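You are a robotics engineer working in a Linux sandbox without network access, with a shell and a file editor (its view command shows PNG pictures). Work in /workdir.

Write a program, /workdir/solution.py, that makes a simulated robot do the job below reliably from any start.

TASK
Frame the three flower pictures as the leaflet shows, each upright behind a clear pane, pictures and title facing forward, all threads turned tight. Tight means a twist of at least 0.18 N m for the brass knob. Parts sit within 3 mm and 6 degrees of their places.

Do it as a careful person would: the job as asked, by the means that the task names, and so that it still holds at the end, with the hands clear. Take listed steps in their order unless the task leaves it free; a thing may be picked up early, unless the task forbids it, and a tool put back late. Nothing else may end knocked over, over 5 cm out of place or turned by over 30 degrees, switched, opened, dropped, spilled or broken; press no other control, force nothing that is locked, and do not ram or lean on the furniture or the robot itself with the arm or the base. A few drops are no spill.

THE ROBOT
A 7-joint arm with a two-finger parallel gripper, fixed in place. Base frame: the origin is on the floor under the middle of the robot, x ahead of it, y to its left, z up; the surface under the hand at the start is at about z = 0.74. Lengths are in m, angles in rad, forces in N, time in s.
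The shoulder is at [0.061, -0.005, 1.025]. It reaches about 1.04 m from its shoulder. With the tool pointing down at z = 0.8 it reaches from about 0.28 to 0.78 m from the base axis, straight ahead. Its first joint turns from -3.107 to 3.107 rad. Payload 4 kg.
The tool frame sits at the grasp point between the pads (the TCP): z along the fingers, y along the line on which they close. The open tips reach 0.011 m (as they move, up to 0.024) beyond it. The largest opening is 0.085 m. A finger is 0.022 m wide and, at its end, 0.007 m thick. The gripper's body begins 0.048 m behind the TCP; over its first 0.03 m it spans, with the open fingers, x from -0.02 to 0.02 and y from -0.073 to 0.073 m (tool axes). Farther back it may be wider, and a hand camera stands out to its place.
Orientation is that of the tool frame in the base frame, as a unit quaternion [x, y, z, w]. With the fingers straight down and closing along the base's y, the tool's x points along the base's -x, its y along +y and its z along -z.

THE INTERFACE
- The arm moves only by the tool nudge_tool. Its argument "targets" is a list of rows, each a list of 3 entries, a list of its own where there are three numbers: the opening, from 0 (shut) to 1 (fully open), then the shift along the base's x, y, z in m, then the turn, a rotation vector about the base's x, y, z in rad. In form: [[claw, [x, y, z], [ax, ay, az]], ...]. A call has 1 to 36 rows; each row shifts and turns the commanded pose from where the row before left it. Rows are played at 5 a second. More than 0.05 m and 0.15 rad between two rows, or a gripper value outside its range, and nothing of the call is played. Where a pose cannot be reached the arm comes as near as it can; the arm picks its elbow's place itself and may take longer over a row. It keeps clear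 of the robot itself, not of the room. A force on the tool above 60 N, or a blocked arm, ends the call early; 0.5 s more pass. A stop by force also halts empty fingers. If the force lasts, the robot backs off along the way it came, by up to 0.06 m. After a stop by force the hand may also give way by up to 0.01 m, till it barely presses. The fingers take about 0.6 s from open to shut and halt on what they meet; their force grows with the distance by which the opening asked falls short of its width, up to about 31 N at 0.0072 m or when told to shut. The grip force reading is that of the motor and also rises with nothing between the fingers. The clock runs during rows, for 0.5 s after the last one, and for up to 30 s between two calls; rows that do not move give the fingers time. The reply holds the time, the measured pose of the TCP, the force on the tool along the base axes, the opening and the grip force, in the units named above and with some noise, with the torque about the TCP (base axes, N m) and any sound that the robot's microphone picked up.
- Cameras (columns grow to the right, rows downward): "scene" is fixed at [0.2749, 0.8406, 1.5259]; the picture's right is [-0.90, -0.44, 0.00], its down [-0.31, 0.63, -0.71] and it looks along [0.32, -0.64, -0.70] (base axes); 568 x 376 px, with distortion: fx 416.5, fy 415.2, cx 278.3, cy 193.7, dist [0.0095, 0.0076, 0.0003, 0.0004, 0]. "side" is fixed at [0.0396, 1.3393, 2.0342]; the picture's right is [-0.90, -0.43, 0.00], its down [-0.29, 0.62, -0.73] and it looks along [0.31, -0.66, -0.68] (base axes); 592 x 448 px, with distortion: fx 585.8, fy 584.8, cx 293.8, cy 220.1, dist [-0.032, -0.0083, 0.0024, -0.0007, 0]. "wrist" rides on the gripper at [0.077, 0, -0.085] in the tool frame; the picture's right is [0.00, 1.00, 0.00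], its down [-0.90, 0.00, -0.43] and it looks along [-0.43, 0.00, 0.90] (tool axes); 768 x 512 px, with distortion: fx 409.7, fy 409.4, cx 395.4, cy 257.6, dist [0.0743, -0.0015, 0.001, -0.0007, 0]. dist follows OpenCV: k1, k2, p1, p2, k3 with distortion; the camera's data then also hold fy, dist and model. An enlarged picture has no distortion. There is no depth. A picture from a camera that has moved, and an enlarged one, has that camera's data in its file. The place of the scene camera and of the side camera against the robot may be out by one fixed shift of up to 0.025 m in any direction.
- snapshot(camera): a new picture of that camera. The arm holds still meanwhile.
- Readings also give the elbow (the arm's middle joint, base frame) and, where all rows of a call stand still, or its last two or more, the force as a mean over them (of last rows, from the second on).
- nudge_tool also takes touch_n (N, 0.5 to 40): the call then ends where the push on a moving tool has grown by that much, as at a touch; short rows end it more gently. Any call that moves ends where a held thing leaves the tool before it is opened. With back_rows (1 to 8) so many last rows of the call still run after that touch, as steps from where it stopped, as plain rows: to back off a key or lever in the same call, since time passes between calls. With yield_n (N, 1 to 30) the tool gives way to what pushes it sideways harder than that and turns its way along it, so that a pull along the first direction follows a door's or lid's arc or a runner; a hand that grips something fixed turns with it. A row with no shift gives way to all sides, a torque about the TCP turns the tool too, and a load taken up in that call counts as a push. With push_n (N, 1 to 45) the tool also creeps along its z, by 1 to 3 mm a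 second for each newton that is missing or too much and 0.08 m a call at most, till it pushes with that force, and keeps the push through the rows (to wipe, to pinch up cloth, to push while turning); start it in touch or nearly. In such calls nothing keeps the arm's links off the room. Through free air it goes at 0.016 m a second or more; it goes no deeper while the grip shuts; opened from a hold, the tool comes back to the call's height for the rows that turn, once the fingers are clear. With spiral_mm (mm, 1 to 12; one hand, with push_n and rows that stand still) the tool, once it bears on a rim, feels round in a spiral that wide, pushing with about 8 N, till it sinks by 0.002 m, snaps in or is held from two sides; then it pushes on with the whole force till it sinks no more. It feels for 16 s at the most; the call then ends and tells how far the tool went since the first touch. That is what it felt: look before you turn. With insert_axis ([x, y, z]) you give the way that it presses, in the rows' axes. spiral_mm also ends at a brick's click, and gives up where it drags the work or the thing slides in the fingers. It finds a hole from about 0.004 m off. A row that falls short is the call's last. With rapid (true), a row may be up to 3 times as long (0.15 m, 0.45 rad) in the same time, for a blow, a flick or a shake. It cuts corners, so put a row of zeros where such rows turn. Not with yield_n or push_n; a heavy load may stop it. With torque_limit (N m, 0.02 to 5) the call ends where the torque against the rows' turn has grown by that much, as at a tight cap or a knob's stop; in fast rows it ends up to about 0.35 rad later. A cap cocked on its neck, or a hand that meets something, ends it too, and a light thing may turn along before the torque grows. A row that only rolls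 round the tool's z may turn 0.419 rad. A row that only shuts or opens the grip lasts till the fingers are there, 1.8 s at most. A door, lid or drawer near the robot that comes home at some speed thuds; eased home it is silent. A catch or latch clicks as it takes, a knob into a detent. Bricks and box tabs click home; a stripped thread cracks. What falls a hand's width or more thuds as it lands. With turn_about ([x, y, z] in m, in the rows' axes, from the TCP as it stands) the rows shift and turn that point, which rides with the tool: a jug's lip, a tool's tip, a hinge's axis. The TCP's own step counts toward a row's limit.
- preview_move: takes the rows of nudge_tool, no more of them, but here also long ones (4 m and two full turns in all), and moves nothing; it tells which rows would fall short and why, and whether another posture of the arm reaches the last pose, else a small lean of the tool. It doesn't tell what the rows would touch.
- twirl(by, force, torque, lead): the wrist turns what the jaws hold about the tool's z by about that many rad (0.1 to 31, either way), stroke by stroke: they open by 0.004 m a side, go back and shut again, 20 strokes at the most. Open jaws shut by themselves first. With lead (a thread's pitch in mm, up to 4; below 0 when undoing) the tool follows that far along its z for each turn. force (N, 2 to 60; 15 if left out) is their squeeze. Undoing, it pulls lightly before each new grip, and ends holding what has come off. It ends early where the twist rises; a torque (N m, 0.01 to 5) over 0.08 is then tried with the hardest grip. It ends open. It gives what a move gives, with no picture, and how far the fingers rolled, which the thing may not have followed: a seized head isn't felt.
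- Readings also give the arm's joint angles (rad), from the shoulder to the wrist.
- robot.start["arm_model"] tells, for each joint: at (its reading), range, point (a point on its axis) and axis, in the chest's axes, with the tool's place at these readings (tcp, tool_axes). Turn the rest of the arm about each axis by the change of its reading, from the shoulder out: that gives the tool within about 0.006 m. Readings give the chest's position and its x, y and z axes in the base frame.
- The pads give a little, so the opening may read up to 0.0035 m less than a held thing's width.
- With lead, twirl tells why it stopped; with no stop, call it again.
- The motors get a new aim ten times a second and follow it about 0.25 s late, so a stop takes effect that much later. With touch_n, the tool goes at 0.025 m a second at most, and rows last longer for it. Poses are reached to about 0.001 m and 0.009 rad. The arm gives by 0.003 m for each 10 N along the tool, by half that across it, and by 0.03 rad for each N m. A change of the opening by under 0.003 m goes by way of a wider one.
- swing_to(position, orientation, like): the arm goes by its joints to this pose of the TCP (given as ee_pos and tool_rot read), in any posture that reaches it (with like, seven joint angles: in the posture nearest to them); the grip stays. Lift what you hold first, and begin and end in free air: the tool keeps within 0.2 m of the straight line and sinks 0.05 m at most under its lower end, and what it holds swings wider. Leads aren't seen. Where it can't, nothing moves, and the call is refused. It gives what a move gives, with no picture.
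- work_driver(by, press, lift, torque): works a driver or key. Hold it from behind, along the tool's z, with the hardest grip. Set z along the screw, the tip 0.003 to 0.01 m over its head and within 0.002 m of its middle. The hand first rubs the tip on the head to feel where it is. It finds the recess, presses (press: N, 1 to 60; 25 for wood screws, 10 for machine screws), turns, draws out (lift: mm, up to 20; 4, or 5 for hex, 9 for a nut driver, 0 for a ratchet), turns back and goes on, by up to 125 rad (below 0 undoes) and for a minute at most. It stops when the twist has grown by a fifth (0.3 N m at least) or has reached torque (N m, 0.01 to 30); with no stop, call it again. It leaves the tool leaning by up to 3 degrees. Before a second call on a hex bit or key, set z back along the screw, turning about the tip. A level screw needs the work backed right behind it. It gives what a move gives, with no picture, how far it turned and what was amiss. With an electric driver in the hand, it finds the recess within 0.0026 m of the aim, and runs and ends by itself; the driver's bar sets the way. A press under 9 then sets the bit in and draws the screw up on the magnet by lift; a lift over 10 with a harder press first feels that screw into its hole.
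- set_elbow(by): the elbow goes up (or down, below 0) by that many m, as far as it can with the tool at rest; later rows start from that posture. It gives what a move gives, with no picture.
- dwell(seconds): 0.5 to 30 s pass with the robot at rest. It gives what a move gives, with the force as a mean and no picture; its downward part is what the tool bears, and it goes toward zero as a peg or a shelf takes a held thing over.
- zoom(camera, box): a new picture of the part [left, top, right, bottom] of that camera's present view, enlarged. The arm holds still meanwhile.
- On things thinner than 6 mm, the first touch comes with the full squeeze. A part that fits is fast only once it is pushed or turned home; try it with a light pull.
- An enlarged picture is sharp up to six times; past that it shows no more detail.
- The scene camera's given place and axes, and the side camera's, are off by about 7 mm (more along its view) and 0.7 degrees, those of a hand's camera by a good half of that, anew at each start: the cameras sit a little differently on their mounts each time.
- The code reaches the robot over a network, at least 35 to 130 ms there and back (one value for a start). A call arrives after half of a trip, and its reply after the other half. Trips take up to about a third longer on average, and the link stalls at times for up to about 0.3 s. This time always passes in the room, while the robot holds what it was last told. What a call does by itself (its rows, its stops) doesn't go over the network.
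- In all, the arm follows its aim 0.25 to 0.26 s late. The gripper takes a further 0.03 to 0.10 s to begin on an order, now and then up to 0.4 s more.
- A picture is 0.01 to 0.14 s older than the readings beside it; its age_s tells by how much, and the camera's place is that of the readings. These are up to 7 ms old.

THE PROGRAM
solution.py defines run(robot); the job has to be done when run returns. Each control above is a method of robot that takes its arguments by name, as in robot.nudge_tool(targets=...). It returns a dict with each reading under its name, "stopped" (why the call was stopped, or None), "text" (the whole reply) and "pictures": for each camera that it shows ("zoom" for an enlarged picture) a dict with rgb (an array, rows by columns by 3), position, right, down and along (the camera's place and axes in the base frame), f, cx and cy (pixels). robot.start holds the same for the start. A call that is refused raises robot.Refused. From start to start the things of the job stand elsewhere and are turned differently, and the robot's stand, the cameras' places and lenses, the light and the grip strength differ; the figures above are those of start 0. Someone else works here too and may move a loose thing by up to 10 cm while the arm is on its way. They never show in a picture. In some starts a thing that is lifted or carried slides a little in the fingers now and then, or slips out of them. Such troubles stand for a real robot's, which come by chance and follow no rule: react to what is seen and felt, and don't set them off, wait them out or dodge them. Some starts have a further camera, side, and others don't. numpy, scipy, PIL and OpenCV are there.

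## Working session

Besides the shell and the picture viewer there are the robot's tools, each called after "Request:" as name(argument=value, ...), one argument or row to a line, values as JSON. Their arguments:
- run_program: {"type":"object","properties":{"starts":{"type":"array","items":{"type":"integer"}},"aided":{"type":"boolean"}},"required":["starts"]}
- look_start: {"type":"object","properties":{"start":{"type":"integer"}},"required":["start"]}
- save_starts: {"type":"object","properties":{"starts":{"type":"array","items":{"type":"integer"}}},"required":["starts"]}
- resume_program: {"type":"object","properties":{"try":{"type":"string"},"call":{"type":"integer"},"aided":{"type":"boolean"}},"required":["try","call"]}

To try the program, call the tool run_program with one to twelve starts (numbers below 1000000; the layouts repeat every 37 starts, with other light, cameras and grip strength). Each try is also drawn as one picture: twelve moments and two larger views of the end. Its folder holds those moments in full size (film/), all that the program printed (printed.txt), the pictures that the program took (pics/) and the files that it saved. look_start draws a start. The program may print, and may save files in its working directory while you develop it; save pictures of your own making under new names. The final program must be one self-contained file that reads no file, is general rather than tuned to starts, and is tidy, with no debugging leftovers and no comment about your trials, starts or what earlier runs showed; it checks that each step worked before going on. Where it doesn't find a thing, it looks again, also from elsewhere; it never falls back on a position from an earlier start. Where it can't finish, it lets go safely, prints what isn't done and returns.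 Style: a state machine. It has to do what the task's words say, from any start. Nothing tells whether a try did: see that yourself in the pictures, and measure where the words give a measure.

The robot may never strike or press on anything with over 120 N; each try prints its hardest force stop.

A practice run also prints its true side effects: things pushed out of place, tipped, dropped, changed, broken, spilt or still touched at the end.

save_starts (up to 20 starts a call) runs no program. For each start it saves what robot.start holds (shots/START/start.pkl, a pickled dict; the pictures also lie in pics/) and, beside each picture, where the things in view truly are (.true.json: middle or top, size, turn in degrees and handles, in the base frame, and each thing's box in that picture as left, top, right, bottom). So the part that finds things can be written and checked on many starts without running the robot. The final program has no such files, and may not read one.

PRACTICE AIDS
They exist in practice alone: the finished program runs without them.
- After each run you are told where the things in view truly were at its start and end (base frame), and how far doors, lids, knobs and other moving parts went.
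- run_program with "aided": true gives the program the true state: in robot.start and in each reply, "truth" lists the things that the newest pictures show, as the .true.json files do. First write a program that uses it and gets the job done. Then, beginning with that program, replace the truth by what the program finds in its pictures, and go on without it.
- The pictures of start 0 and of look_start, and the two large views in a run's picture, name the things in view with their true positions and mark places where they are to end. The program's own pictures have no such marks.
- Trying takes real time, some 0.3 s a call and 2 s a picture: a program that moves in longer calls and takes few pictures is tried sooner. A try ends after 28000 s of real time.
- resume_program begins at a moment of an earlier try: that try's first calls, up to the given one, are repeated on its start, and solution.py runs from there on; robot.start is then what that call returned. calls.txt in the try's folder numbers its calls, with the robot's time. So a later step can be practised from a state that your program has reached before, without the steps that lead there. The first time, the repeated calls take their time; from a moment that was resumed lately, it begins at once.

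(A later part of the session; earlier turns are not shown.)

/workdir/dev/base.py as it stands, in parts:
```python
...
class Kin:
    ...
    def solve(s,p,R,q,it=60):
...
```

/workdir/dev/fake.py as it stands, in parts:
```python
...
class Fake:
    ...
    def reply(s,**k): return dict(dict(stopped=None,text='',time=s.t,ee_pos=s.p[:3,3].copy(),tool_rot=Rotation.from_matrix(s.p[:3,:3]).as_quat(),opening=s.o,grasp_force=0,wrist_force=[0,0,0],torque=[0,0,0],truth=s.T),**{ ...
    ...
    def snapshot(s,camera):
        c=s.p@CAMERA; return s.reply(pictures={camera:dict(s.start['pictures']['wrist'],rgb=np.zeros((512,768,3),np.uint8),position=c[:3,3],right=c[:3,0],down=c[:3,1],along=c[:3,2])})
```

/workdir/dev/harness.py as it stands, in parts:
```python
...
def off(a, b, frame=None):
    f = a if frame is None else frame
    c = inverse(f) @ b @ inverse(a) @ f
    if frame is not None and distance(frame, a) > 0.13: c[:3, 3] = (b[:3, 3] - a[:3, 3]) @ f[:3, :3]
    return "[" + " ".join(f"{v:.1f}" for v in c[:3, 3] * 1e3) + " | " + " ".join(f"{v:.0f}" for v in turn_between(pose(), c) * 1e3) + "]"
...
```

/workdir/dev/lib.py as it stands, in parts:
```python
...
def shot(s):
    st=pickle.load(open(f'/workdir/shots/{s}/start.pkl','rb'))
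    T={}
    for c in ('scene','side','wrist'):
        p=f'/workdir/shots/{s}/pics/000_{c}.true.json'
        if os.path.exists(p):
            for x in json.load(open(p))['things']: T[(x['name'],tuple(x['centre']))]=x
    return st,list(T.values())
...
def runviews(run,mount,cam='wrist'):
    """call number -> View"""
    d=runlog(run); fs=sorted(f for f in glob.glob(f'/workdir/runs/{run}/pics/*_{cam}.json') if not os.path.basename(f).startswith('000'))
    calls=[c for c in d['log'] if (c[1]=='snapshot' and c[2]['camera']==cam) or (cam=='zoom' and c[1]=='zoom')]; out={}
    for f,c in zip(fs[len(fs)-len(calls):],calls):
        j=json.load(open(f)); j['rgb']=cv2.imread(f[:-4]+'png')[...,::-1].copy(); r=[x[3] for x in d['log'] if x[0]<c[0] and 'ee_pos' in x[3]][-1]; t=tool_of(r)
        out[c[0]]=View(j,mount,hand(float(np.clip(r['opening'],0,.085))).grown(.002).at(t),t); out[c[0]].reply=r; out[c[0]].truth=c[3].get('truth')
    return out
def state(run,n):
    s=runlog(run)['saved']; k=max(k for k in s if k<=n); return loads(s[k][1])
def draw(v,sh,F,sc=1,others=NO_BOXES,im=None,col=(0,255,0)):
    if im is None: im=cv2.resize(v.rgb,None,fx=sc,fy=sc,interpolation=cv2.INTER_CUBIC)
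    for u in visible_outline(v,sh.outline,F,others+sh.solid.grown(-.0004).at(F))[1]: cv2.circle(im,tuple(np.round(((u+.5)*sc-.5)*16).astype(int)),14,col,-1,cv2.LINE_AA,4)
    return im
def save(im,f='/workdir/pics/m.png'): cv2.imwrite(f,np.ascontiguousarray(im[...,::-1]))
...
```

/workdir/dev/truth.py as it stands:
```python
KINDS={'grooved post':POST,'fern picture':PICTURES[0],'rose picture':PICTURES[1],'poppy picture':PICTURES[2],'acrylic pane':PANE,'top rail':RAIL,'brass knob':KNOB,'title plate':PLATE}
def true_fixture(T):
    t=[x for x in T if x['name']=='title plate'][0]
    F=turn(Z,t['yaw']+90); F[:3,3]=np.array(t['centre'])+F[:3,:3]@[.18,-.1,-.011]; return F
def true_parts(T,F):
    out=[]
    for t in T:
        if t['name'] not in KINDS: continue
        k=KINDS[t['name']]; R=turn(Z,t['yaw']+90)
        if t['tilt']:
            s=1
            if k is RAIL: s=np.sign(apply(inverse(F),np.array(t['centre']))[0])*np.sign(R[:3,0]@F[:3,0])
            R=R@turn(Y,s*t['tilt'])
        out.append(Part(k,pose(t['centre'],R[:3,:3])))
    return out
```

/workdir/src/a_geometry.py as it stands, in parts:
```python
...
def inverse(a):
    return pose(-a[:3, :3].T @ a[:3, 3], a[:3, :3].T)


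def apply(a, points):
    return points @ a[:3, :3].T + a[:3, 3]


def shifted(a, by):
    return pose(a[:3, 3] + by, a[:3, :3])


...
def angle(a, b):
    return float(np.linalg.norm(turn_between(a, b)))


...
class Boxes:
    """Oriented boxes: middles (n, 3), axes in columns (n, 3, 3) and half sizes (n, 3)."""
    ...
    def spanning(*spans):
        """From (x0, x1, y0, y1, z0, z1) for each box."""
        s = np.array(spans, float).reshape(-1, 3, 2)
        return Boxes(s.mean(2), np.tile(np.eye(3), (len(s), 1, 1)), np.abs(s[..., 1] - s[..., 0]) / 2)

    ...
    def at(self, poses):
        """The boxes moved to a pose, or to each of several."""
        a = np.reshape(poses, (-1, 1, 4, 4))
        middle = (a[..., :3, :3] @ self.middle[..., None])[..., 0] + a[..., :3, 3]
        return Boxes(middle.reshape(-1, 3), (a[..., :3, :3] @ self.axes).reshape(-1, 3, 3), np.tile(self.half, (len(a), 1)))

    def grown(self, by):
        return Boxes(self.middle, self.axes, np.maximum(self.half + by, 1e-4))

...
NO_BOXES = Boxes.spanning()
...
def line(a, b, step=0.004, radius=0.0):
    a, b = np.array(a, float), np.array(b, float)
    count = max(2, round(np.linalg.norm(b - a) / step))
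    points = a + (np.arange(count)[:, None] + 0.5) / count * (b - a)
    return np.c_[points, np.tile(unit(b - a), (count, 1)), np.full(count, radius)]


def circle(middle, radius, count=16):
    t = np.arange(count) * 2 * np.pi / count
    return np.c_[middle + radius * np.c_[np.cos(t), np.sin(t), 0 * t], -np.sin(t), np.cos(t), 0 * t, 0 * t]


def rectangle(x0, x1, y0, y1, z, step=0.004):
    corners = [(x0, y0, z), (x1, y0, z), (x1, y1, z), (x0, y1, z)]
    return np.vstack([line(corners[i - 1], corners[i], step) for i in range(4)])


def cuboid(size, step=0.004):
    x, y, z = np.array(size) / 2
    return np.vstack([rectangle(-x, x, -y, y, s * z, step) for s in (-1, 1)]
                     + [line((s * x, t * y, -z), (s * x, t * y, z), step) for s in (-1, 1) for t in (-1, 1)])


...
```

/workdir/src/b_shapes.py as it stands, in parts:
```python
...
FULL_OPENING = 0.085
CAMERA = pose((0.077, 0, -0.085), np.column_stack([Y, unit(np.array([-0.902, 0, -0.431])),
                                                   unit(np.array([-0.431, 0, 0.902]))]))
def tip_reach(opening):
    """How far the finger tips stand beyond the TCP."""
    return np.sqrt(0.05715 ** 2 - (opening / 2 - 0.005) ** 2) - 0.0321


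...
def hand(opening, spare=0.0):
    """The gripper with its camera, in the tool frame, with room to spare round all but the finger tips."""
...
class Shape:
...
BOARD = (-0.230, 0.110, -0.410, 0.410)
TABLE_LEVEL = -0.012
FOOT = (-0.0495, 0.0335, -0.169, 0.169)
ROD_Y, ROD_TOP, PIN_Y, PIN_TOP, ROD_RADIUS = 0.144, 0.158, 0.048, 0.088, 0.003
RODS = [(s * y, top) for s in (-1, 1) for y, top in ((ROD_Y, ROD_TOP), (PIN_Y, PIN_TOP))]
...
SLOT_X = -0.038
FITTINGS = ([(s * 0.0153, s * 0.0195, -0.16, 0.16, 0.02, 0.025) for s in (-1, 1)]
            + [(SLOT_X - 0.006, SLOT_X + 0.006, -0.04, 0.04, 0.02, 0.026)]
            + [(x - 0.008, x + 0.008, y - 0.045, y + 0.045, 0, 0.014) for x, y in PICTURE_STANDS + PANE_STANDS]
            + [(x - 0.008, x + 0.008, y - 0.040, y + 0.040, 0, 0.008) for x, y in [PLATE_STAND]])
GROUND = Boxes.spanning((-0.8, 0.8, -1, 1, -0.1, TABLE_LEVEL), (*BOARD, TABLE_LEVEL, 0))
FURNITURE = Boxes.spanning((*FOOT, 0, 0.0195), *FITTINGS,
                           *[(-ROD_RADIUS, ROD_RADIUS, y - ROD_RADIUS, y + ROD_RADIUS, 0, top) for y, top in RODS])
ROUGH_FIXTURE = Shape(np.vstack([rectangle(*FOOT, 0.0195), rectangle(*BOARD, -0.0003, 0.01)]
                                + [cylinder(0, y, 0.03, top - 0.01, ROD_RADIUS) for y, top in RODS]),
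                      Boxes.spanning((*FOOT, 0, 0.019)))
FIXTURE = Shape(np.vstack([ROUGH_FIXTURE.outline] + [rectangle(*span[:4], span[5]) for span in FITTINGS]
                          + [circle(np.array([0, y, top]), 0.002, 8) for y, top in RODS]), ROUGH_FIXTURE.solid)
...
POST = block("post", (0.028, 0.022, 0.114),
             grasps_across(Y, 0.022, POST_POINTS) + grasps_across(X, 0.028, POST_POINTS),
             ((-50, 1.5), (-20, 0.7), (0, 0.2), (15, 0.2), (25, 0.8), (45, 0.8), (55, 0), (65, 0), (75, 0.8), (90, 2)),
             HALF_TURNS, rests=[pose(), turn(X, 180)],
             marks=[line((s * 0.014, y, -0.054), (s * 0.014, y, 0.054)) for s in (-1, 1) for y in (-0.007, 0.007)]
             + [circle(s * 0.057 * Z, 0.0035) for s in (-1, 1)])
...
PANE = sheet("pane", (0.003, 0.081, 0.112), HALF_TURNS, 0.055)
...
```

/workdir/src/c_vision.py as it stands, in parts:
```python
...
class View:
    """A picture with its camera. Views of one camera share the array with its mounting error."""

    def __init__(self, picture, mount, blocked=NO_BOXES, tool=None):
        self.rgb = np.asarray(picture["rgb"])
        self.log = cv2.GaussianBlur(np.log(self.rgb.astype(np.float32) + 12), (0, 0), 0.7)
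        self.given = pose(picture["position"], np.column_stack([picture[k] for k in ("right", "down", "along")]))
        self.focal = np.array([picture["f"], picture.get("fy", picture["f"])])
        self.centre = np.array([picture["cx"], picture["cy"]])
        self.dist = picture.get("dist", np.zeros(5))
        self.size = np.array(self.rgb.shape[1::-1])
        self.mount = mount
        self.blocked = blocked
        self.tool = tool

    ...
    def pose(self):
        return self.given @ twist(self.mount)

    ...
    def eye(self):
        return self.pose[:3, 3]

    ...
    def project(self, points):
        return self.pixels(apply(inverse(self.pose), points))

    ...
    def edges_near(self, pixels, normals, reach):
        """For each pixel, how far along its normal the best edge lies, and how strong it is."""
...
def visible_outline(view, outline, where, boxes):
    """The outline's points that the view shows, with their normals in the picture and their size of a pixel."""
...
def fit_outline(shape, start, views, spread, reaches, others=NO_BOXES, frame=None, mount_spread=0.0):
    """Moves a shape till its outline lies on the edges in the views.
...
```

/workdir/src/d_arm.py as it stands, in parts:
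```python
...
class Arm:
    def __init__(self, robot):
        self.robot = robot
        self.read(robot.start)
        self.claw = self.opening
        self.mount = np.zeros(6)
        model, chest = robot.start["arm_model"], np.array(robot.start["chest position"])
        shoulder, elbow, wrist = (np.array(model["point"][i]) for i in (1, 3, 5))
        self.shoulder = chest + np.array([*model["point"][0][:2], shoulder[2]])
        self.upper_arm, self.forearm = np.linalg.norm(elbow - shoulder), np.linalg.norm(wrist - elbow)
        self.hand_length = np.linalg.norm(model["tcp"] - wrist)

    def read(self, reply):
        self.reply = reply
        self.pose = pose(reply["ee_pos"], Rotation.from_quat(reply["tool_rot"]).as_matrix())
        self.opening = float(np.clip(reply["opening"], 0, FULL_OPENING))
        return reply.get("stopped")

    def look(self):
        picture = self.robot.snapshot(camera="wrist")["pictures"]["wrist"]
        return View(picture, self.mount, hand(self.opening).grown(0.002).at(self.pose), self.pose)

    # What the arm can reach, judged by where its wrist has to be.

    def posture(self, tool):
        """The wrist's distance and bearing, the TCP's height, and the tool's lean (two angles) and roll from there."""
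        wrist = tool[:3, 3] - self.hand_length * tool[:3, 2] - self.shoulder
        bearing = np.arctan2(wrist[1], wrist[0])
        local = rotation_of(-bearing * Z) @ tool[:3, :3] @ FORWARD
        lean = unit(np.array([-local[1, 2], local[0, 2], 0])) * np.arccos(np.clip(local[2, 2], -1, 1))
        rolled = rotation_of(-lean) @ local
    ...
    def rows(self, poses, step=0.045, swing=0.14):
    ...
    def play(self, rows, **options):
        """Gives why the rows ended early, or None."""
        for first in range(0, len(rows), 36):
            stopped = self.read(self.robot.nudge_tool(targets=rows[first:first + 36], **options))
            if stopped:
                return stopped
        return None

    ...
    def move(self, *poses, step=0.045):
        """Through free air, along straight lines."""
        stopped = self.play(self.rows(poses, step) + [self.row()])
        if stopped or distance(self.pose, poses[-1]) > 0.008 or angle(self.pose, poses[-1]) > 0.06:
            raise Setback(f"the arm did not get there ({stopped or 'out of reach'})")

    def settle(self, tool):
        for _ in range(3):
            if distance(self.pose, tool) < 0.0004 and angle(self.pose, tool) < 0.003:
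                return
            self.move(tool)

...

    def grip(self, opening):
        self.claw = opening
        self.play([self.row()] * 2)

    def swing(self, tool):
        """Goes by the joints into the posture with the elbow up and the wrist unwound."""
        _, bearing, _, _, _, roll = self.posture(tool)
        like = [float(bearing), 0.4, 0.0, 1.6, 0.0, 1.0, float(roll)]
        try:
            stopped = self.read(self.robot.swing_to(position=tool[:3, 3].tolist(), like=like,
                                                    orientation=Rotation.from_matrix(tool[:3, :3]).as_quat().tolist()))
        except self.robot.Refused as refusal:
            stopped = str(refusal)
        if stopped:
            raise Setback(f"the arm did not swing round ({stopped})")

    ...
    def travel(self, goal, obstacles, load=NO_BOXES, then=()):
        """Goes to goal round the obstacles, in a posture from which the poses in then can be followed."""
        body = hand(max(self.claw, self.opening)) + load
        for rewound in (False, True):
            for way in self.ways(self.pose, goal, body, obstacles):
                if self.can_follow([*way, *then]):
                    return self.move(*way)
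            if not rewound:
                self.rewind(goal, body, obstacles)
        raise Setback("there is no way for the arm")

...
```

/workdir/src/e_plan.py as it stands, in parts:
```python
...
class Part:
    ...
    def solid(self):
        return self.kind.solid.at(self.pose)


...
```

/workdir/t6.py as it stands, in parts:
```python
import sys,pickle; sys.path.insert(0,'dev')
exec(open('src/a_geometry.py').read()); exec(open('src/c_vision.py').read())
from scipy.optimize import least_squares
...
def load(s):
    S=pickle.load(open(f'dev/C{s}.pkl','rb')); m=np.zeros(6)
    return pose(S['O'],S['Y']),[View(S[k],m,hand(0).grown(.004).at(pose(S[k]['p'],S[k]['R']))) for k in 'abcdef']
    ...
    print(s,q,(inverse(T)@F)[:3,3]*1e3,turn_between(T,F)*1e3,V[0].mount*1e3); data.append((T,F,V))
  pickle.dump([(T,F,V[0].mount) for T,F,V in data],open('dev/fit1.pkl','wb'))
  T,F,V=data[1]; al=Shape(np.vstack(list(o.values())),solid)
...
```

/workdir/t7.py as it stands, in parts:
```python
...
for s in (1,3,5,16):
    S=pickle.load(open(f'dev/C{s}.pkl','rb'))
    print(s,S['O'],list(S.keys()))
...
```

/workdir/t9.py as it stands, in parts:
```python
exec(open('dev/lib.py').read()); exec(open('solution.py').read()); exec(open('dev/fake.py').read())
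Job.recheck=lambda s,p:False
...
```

```bash
cd /workdir && python - <<'E'
s=open('src/b_shapes.py').read()
s=s.replace("CAMERA = pose((0.077, 0, -0.085),","CAMERA = pose((0.0769, 0, -0.0845),")
open('src/b_shapes.py','w').write(s)
s=open('src/d_arm.py').read()
old=s[s.index("    def look(self):"):s.index("    # What the arm can reach")]
new='''    def look(self):
        """A picture of the wrist camera, placed in the frame of the arm's own readings."""
        picture = self.robot.snapshot(camera="wrist")["pictures"]["wrist"]
        view = View(picture, self.mount, hand(self.opening).grown(0.002).at(self.pose))
        view.tool = view.given @ inverse(CAMERA)
        self.offsets.append(self.pose[:3, 3] - view.tool[:3, 3])
        view.given, view.tool = (shifted(p, np.median(self.offsets, axis=0)) for p in (view.given, view.tool))
        return view

'''
s=s.replace(old,new).replace("        self.mount = np.zeros(6)\n","        self.mount = np.zeros(6)\n        self.offsets = []\n")
old=s[s.index("    def settle(self, tool):"):s.index("    def grip(self")]
new='''    def aimed(self, tool, point):
        """The pose that puts a point of the tool frame where tool would; turns within the joints' play are left out."""
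        if angle(self.pose, tool) > 0.012:
            return tool
        return shifted(self.pose, apply(tool, point) - apply(self.pose, point))

    def close_in(self, tool, back, stops, point=np.zeros(3)):
        """Comes towards tool from the direction back and aims anew at each stop, so that no joint has to reverse."""
        for stop in stops:
            self.move(self.aimed(shifted(tool, stop * back), point), step=0.02)

    def feel(self, tool, force, step, point=np.zeros(3)):
        """Goes slowly towards a pose, and tells whether it met something on the way."""
        return bool(self.play(self.rows([self.aimed(tool, point)], step), touch_n=force))

'''
s=s.replace(old,new)
s=s.replace("""                    return self.move(*way)
""","""                    self.move(*way)
                    return self.raise_elbow()
""")
s=s.replace("    def swing(self, tool):",'''    def raise_elbow(self):
        if self.reply["elbow"][2] < self.shoulder[2] + 0.15:
            self.read(self.robot.set_elbow(by=0.25))

    def swing(self, tool):''')
open('src/d_arm.py','w').write(s)
s=open('src/c_vision.py').read()
s=s.replace("blocked=NO_BOXES, tool=None):","blocked=NO_BOXES):").replace("self.tool = tool","self.tool = None")
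open('src/c_vision.py','w').write(s)
s=open('dev/lib.py').read()
s=s.replace(".at(t),t); out[c[0]].reply=r;",".at(t)); out[c[0]].ee=t; out[c[0]].reply=r;").replace("    return out\ndef state","""    if cam=='wrist':
        b=np.median([v.ee[:3,3]-(v.given@inverse(CAMERA))[:3,3] for v in out.values()],axis=0)
        for v in out.values(): v.given=shifted(v.given,b); v.tool=v.given@inverse(CAMERA)
    return out
def state""")
open('dev/lib.py','w').write(s)
E
cat > t10.py <<'E'
exec(open('dev/lib.py').read())
run='007_start0'; J=state(run,15); mount=J['arm'].mount; V=runviews(run,mount)
st,T=shot(0); F0=true_fixture(T); blk=sum((p.solid for p in true_parts(T,F0) if p.kind is not PANE),NO_BOXES)
F,q=fit_outline(FIXTURE,J['fixture'],[V[n] for n in (3,6,9,12,15)],[.003]*3+[.001,.001,.005],[.002,.0015,.001,.001],blk,mount_spread=[.002]*3+[.003]*3)
print(off(F0,F),q,mount*1e3)
ims=[]
for n,v in V.items():
    j=state(run,n); 
    b=sum((p.solid for p in j['parts'] if p.kind is not PANE),NO_BOXES)
    if j['held'] is not None: b=b+POST.solid.at(v.tool@j['held'])
    G,q=fit_outline(FIXTURE,F,[v],[.002,.002,.0003]+[.0003,.0003,.001],[.002,.0015,.001,.001],b); print(n,'fixture',off(F,G),round(q,2))
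for n in (25,29,48,52,71,75,93,97,114,119):
    v=V[n]; j=state(run,n+1); held=shifted(j['held'],-0*Z)
    pk=[k for k in (25,48,71,93,114) if k<=n][-1]; held=inverse(V[pk].tool)@shifted(V[pk].ee@held,np.array([.0007,.0012,0]))
    fr=v.tool@pose(.015*Z); s=v.tool@held
    seen,q=fit_outline(POST,s,[v],[0.004, 0.0007, 0.004, 0.006, 0.06, 0.006],[0.003, 0.002, 0.001, 0.001],NO_BOXES,fr)
    print(n,round(q,2),off(s,seen,fr),'y',round((inverse(v.tool)@seen)[1,3]*1e3,1))
    if n in (29,52,75,119): ims.append(draw(v,POST,seen,3)[(0 if n==52 else 600):(0 if n==52 else 600)+936,900:1400])
save(np.hstack(ims))
E
python t10.py
```

```text
[0.4 -0.7 0.4 | -0 -0 -0] 0.8803897685749087 [ 5.365 -3.019  1.463  2.645 -5.102 -3.229]
3 fixture [0.1 0.0 -0.0 | 0 0 0] 0.93
6 fixture [0.0 0.0 -0.0 | -0 -0 0] 0.87
9 fixture [-0.1 0.1 0.1 | 0 0 -0] 0.9
12 fixture [0.1 -0.0 -0.0 | -0 -0 0] 0.85
15 fixture [0.0 0.0 -0.0 | -0 -0 0] 0.78
18 fixture [0.1 0.4 -0.0 | 0 -0 0] 0.69
25 fixture [0.1 0.2 -0.0 | 0 -0 -0] 0.82
29 fixture [-0.9 0.5 -0.0 | 0 0 -0] 1.0
38 fixture [-0.9 0.1 -0.0 | 0 0 -0] 0.78
41 fixture [1.0 0.5 -0.0 | 0 -0 0] 1.0
48 fixture [0.0 0.6 -0.0 | 0 -0 -0] 1.0
52 fixture [-0.6 -0.2 -0.0 | -0 -0 0] 0.51
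61 fixture [-0.8 -0.3 -0.2 | -0 0 -0] 0.73
64 fixture [0.2 1.0 -0.0 | 0 -0 -0] 0.91
71 fixture [0.1 0.8 -0.1 | 0 -0 -0] 0.96
75 fixture [-0.8 -0.5 -0.0 | 0 0 -0] 0.98
84 fixture [-0.6 -0.6 -0.0 | 0 0 0] 0.86
87 fixture [0.0 0.8 -0.0 | 0 -0 -0] 0.91
93 fixture [-0.2 0.9 -0.0 | 0 -0 -0] 0.93
97 fixture [-0.4 -0.3 -0.0 | -0 0 0] 0.87
104 fixture [-0.8 -0.3 -0.0 | -0 -0 0] 0.88
107 fixture [-0.7 0.9 -0.0 | 0 -0 -0] 0.89
114 fixture [-1.0 1.2 -0.0 | 0 -0 -0] 0.88
119 fixture [0.2 0.3 -0.1 | -0 -0 0] 0.91
124 fixture [0.5 0.5 -0.0 | 0 -0 0] 0.91
25 0.98 [-0.6 0.8 -0.4 | 0 -3 -0] y 0.4
29 0.91 [-0.3 0.7 -0.2 | 0 1 -0] y 0.3
48 0.89 [-0.0 0.9 -0.1 | 0 2 -2] y -0.3
52 0.87 [0.2 0.9 -0.4 | 1 0 -0] y -0.3
71 0.32 [-1.3 0.4 2.8 | -0 49 -2] y -1.7
75 0.68 [-1.3 1.6 2.0 | 0 6 -2] y -0.5
93 0.83 [-2.5 1.6 1.6 | 0 -19 -3] y -0.2
97 0.79 [-0.8 1.7 0.8 | 0 4 -2] y -0.2
114 0.74 [-0.3 0.8 0.2 | -1 1 -2] y -0.9
119 0.7 [-0.1 0.8 0.1 | -2 -1 -3] y -0.9
```

View /workdir/pics/m.png

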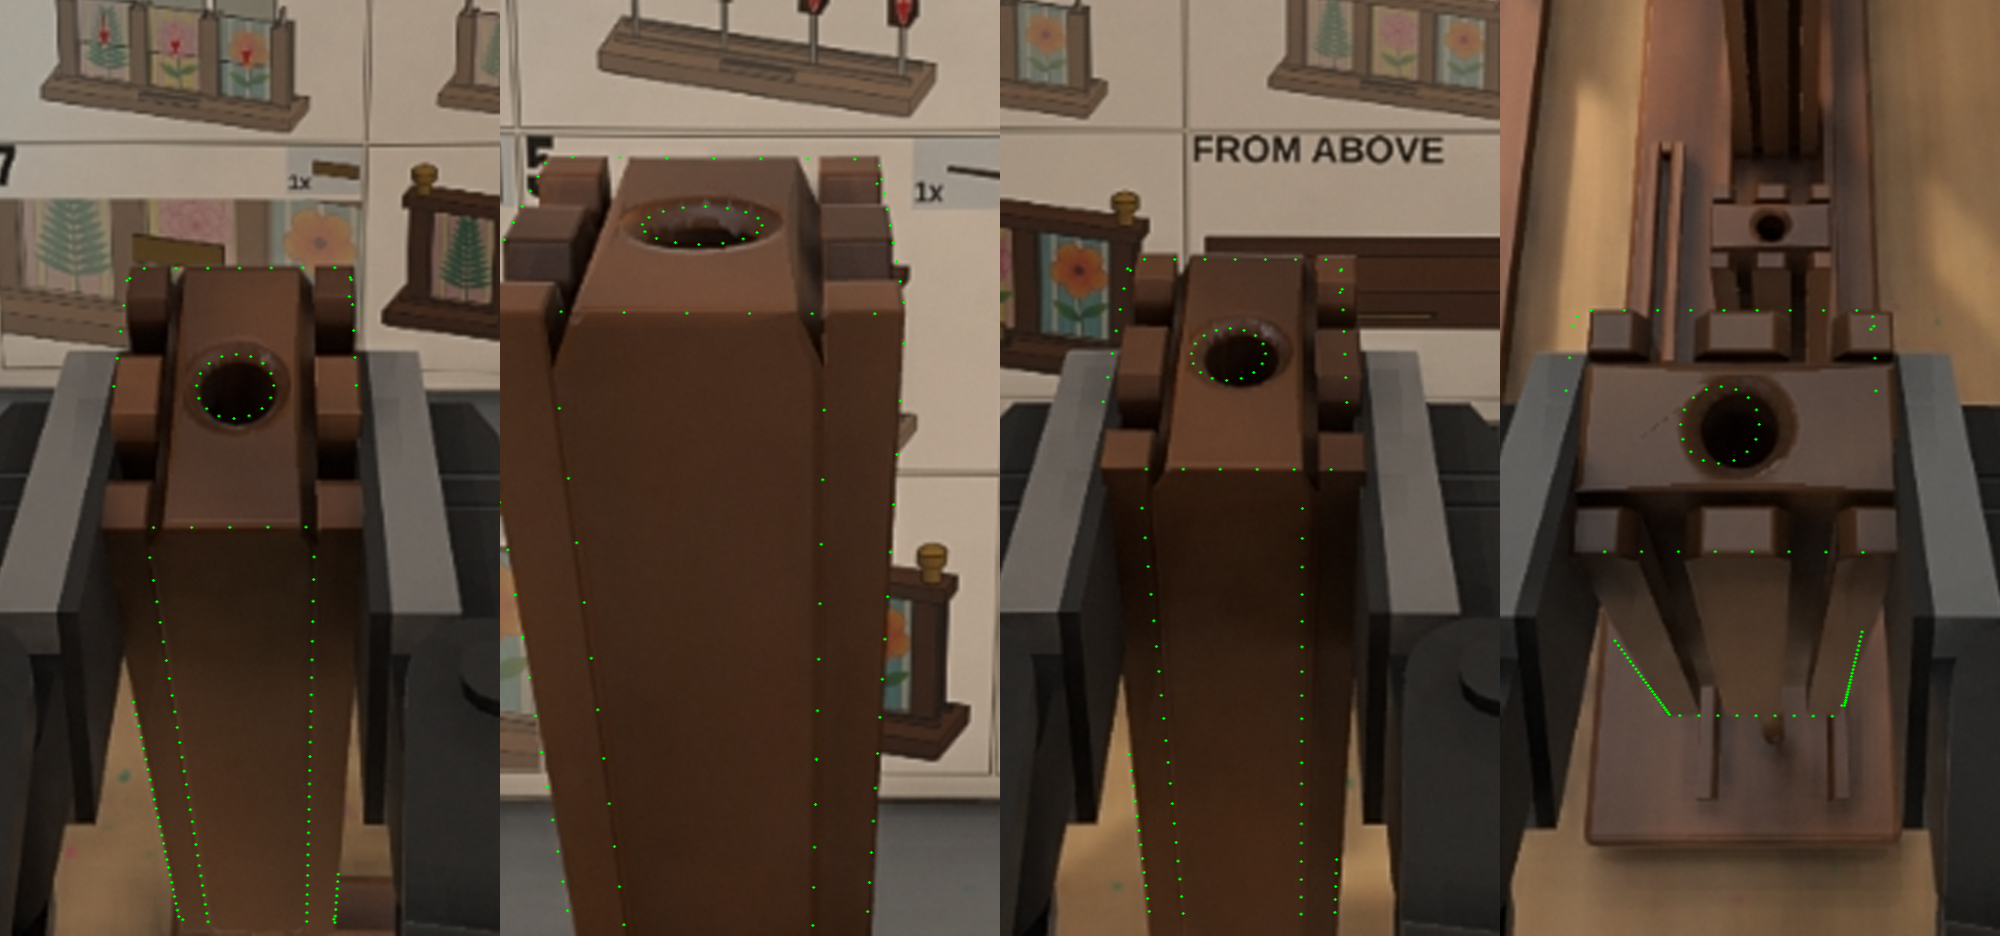

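```bash
cd /workdir && cat > t11.py <<'E'
exec(open('dev/lib.py').read())
sets=[]
run='007_start0'; J=state(run,15); mount=J['arm'].mount; V=runviews(run,mount); st,T=shot(0); F0=true_fixture(T)
vs=[]
for n,v in V.items():
    j=state(run,n); b=sum((p.solid for p in j['parts'] if p.kind is not PANE),NO_BOXES)
    if j['held'] is not None: b=b+POST.solid.at(v.tool@j['held'])
    v.blocked=v.blocked+b.grown(.002); vs.append(v)
sets.append([F0,F0.copy(),vs])
fits=pickle.load(open('dev/fit1.pkl','rb'))
for s,(T0,F,m) in zip((1,3,5,16),fits):
    S=pickle.load(open(f'dev/C{s}.pkl','rb')); b=sum((p.solid for p in true_parts(S['truth'],T0) if p.kind is not PANE),NO_BOXES)
    vs=[View(S[k],m,hand(0).grown(.004).at(pose(S[k]['p'],S[k]['R']))+b.grown(.002)) for k in 'abcdef']
    o=np.median([S[k]['p']-(v.given@inverse(CAMERA))[:3,3] for k,v in zip('abcdef',vs)],axis=0)
    for v in vs: v.given=shifted(v.given,o)
    sets.append([T0,shifted(F,o),vs])
L={}
def rect(name,x0,x1,y0,y1,z,step=.004):
    L[name+' x0']=line((x0,y0,z),(x0,y1,z),step); L[name+' x1']=line((x1,y0,z),(x1,y1,z),step); L[name+' y0']=line((x0,y0,z),(x1,y0,z),step); L[name+' y1']=line((x0,y1,z),(x1,y1,z),step)
rect('foot',*FOOT,.0195); rect('footlow',-.05,.034,-.17,.17,0.001); rect('board',*BOARD,-.0003,.01)
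for i,f in enumerate(FITTINGS): rect(f'fit{i}',*f[:4],f[5],.003)
for y,top in RODS:
    for s in (-1,1): L[f'rod{y} {s}']=line((0,y,.03),(0,y,top-.012),.004,s*ROD_RADIUS)
    L[f'tip{y}']=circle(np.array([0,y,top]),.002,8)
solid=Boxes.spanning((-.049,.033,-.168,.168,0,.018))
D={k:np.zeros(3) for k in L}
def out(k): return L[k]+np.r_[D[k],0,0,0,0]
for it in range(4):
    sh=Shape(np.vstack([out(k) for k in L if not k.startswith(('foot','board','tip'))]),solid)
    for S in sets:
        S[1],q=fit_outline(sh,S[1],S[2],[.002]*3+[.0005,.0005,.003],[.002,.0015,.001,.001],mount_spread=[.002]*3+[.003]*3)
        if it in(0,3): print(off(S[0],S[1]),round(q,2),S[2][0].mount*1e3)
    for k in L:
        A,b,w=[],[],[]
        for T0,F,vs in sets:
            for v in vs:
                p,px,nr,size=visible_outline(v,out(k),F,solid.at(F))
                if len(p)<2: continue
                o,st=v.edges_near(px,nr,max(2,(.003 if k.startswith('tip') and it==0 else .0012)/np.median(size)))
                A.append(np.column_stack([np.sum((v.project(p+1e-5*F[:3,i])-px)*nr,1) for i in range(3)])*size[:,None]/1e-5); b.append(o*size); w.append((st>.035)/np.maximum(size,.0004)**2)
        if not A: continue
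        A,b,w=np.vstack(A),np.hstack(b),np.hstack(w); x=np.zeros(3)
        for _ in range(8):
            ww=w/(1+((b-A@x)/.0004)**2)**2/20
            x=np.linalg.solve(A.T@(A*ww[:,None])+np.eye(3)/.002**2,A.T@(ww*b))
        if not k.startswith('rod'): D[k]+=x
        r=b-A@x
        if it==3: print(f'{k:16s} n {len(b):5d} d',np.round((D[k] if not k.startswith('rod') else x)*1e3,2),'found',round(np.mean(w>0),2),'mad',round(np.median(np.abs(r[w>0]))*1e3,2),'bias',round(np.median(r[w>0])*1e3,2))
E
time python t11.py
```

```text
[0.1 -0.4 -0.0 | -0 -0 -0] 0.86 [ 5.074 -3.138  2.128  1.685 -5.673 -2.687]
[0.2 0.2 -1.0 | 0 -0 -0] 0.91 [-0.901 -2.089  3.297 -1.166  2.514  2.572]
[0.4 0.2 -0.2 | 0 -0 -1] 0.89 [ 0.914 -1.742 -3.276  0.863 -2.734  9.777]
[0.2 0.0 -0.5 | -0 0 -0] 0.84 [-2.815 -4.995  2.54  -1.004 -2.53   1.795]
[0.2 0.4 -1.2 | -0 -0 1] 0.88 [ 1.467  2.087  3.212  2.701 -0.294 -5.757]
[0.2 -0.6 -0.1 | -0 -0 -1] 0.93 [ 5.058 -3.142  2.062  1.762 -5.269 -2.832]
[-0.0 0.1 -1.4 | 0 -0 0] 0.96 [-0.665 -2.308  3.345 -2.162  2.045  2.889]
[0.3 0.2 0.0 | 1 -0 -1] 0.97 [ 1.116 -2.131 -3.751 -0.202 -3.286  9.683]
[0.1 -0.1 -0.3 | -0 0 -1] 0.91 [-2.729 -4.924  2.454 -1.101 -2.59   1.869]
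[0.1 0.2 -1.1 | -0 0 1] 0.93 [ 1.807  2.752  2.97   4.149 -1.274 -5.777]
foot x0          n  2007 d [-0.46  0.    0.76] found 0.99 mad 0.28 bias 0.03
foot x1          n  2218 d [ 0.41 -0.   -1.28] found 0.99 mad 0.11 bias -0.01
foot y0          n   470 d [ 0.   -0.12 -0.02] found 0.99 mad 0.36 bias 0.07
foot y1          n   470 d [ 0.    0.83 -1.  ] found 0.99 mad 0.27 bias 0.07
footlow x0       n  1705 d [ 0.18  0.   -0.59] found 0.99 mad 0.23 bias 0.02
footlow x1       n    85 d [ 0.06 -0.   -0.  ] found 0.95 mad 0.48 bias 0.48
footlow y0       n   292 d [ 0.    0.76 -0.69] found 0.84 mad 0.49 bias -0.05
footlow y1       n   107 d [ 0.   -0.01  0.12] found 1.0 mad 0.18 bias 0.0
board x0         n   637 d [ 0.13 -0.   -0.39] found 1.0 mad 0.24 bias -0.03
board x1         n  1546 d [-0.57 -0.   -0.07] found 1.0 mad 0.18 bias 0.0
board y0         n   263 d [-0.    0.51 -0.63] found 1.0 mad 0.19 bias -0.03
board y1         n   220 d [-0.    0.14 -0.27] found 1.0 mad 0.18 bias -0.01
fit0 x0          n  2465 d [-0.9   0.    0.46] found 0.99 mad 0.09 bias 0.01
fit0 x1          n  2573 d [-0.12  0.    0.2 ] found 0.99 mad 0.16 bias 0.01
fit0 y0          n    44 d [-0.   -0.44  0.19] found 0.98 mad 0.52 bias 0.08
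fit0 y1          n    46 d [-0.    0.37 -0.09] found 0.74 mad 0.4 bias -0.16
fit1 x0          n  2572 d [0.84 0.   0.62] found 0.94 mad 0.13 bias 0.01
fit1 x1          n  2665 d [0.06 0.   1.34] found 0.98 mad 0.19 bias 0.0
fit1 y0          n    44 d [-0.    0.49  0.55] found 0.93 mad 0.21 bias 0.03
fit1 y1          n    40 d [-0.   -0.05  0.03] found 0.88 mad 0.7 bias 0.63
fit2 x0          n   658 d [ 0.12  0.   -0.4 ] found 0.99 mad 0.23 bias 0.02
fit2 x1          n   697 d [-0.18  0.   -0.19] found 1.0 mad 0.12 bias 0.01
fit2 y0          n    95 d [-0.    0.06  0.04] found 1.0 mad 0.28 bias -0.03
fit2 y1          n   118 d [0.   0.22 0.3 ] found 0.92 mad 0.15 bias -0.01
fit3 x0          n    96 d [ 0.05 -0.   -0.04] found 0.39 mad 0.81 bias -0.73
fit3 x1          n   373 d [-0.17  0.    0.03] found 1.0 mad 0.13 bias -0.0
fit3 y0          n    64 d [ 0.   -0.15 -0.24] found 1.0 mad 0.2 bias -0.02
fit3 y1          n    30 d [-0.    0.07  0.03] found 0.87 mad 0.59 bias -0.1
fit4 x0          n   288 d [0.13 0.   0.24] found 0.91 mad 0.24 bias -0.02
fit4 x1          n   372 d [-0.69  0.    0.18] found 0.9 mad 0.47 bias -0.11
fit4 y0          n    95 d [ 0.   -0.2  -0.18] found 1.0 mad 0.19 bias -0.03
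fit4 y1          n    15 d [ 0.   -0.12 -0.12] found 0.8 mad 0.81 bias -0.3
fit5 x0          n   689 d [ 0.06 -0.   -0.59] found 0.98 mad 0.18 bias 0.01
fit5 x1          n   209 d [-0.17  0.    0.41] found 0.89 mad 0.41 bias 0.01
fit5 y0          n   115 d [ 0.   -0.15 -0.11] found 0.97 mad 0.18 bias -0.04
fit5 y1          n    36 d [-0.    0.37  0.16] found 0.83 mad 0.78 bias 0.11
fit6 x0          n   467 d [ 0.1  -0.   -0.24] found 1.0 mad 0.21 bias 0.07
fit6 x1          n   462 d [-0.14  0.   -0.  ] found 1.0 mad 0.12 bias -0.03
fit6 y0          n    52 d [0.   0.09 0.11] found 0.98 mad 0.15 bias -0.11
fit6 y1          n    82 d [0.   0.8  0.18] found 1.0 mad 0.14 bias -0.05
fit7 x0          n   353 d [ 0.06  0.   -0.  ] found 1.0 mad 0.08 bias -0.01
fit7 x1          n   391 d [-0.08  0.   -0.35] found 0.97 mad 0.11 bias -0.03
fit7 y0          n    40 d [-0.   -0.05  0.23] found 1.0 mad 0.17 bias -0.1
fit7 y1          n    67 d [-0.    0.81  0.67] found 1.0 mad 0.11 bias 0.03
fit8 x0          n   451 d [-0.23  0.    0.31] found 1.0 mad 0.12 bias -0.01
fit8 x1          n   464 d [-0.1   0.    0.03] found 0.92 mad 0.11 bias -0.03
fit8 y0          n    45 d [-0.   -0.18  0.19] found 1.0 mad 0.16 bias -0.03
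fit8 y1          n    80 d [-0.    0.72  0.69] found 0.98 mad 0.19 bias 0.07
fit9 x0          n    79 d [-0.03  0.   -0.04] found 0.72 mad 0.27 bias -0.06
fit9 x1          n   321 d [-0.24 -0.   -1.3 ] found 1.0 mad 0.1 bias -0.01
fit9 y0          n    66 d [ 0.   -0.25 -0.38] found 1.0 mad 0.21 bias 0.02
fit9 y1          n    24 d [-0.    0.01 -0.  ] found 0.42 mad 1.57 bias -1.36
rod-0.144 -1     n   608 d [-0.06  0.06 -0.  ] found 1.0 mad 0.21 bias 0.13
rod-0.144 1      n   610 d [ 0.06 -0.34 -0.  ] found 1.0 mad 0.18 bias -0.09
tip-0.144        n   165 d [-0.14  0.05  0.5 ] found 0.96 mad 0.22 bias 0.08
rod-0.048 -1     n   254 d [-0.27  0.1  -0.  ] found 0.96 mad 0.15 bias -0.0
rod-0.048 1      n   244 d [ 0.1  -0.13 -0.  ] found 0.99 mad 0.2 bias -0.09
tip-0.048        n   168 d [-0.29  0.26  2.12] found 0.99 mad 0.2 bias 0.08
rod0.144 -1      n   543 d [-0.25  0.18  0.  ] found 0.99 mad 0.16 bias 0.02
rod0.144 1       n   542 d [ 0.26  0.02 -0.  ] found 0.99 mad 0.15 bias -0.01
tip0.144         n   136 d [-0.07  0.14  0.29] found 0.99 mad 0.24 bias 0.03
rod0.048 -1      n   308 d [-0.06  0.14  0.  ] found 0.98 mad 0.15 bias 0.04
rod0.048 1       n   309 d [ 0.13 -0.06 -0.  ] found 0.97 mad 0.21 bias -0.03
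tip0.048         n   168 d [-0.26  0.18  2.09] found 1.0 mad 0.18 bias 0.07
real	0m33.226s
user	0m32.874s
sys	0m0.469s
```

```bash
cd /workdir && python - <<'E'
s=open('src/b_shapes.py').read()
s=s.replace("FOOT = (-0.0495, 0.0335, -0.169, 0.169)","FOOT = (-0.0498, 0.0338, -0.1695, 0.1695)").replace("0.048, 0.088, 0.003","0.048, 0.090, 0.003")
s=s.replace("(s * 0.0153, s * 0.0195, -0.16, 0.16, 0.02, 0.025)","(s * 0.0157, s * 0.020, -0.16, 0.16, 0.02, 0.0257)").replace("y + 0.040, 0, 0.008)","y + 0.040, 0, 0.007)").replace("rectangle(*FOOT, 0.0195)","rectangle(*FOOT, 0.019)").replace("Boxes.spanning((*FOOT, 0, 0.019)))","Boxes.spanning((*FOOT, 0, 0.0188)))").replace("(*FOOT, 0, 0.0195), *FIT","(*FOOT, 0, 0.02), *FIT")
open('src/b_shapes.py','w').write(s)
E
cat > t10.py <<'E'
exec(open('dev/lib.py').read())
run='007_start0'; V=runviews(run,np.array([5.058,-3.142,2.062,1.762,-5.269,-2.832])*1e-3)
st,T=shot(0); v0=View(st['pictures']['wrist'],V[3].mount); v0.tool=v0.given@inverse(CAMERA); v0.reply=st
ims=[]
for v in (v0,V[3],V[107]):
    w=v.reply['opening']; e=tip_reach(w); v.blocked=NO_BOXES; print(w)
    sh=Shape(np.vstack([cuboid((.022,.0075,.038),.001)+np.r_[0,s*(w/2+.00375),e-.019,0,0,0,0] for s in(-1,1)]),hand(w)[[0,2]])
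    ims.append(draw(v,sh,v.tool,3)[900:1400,300:2100])
save(np.vstack(ims))
E
python t10.py
```

```text
0.0852
0.0218
0.0438
```

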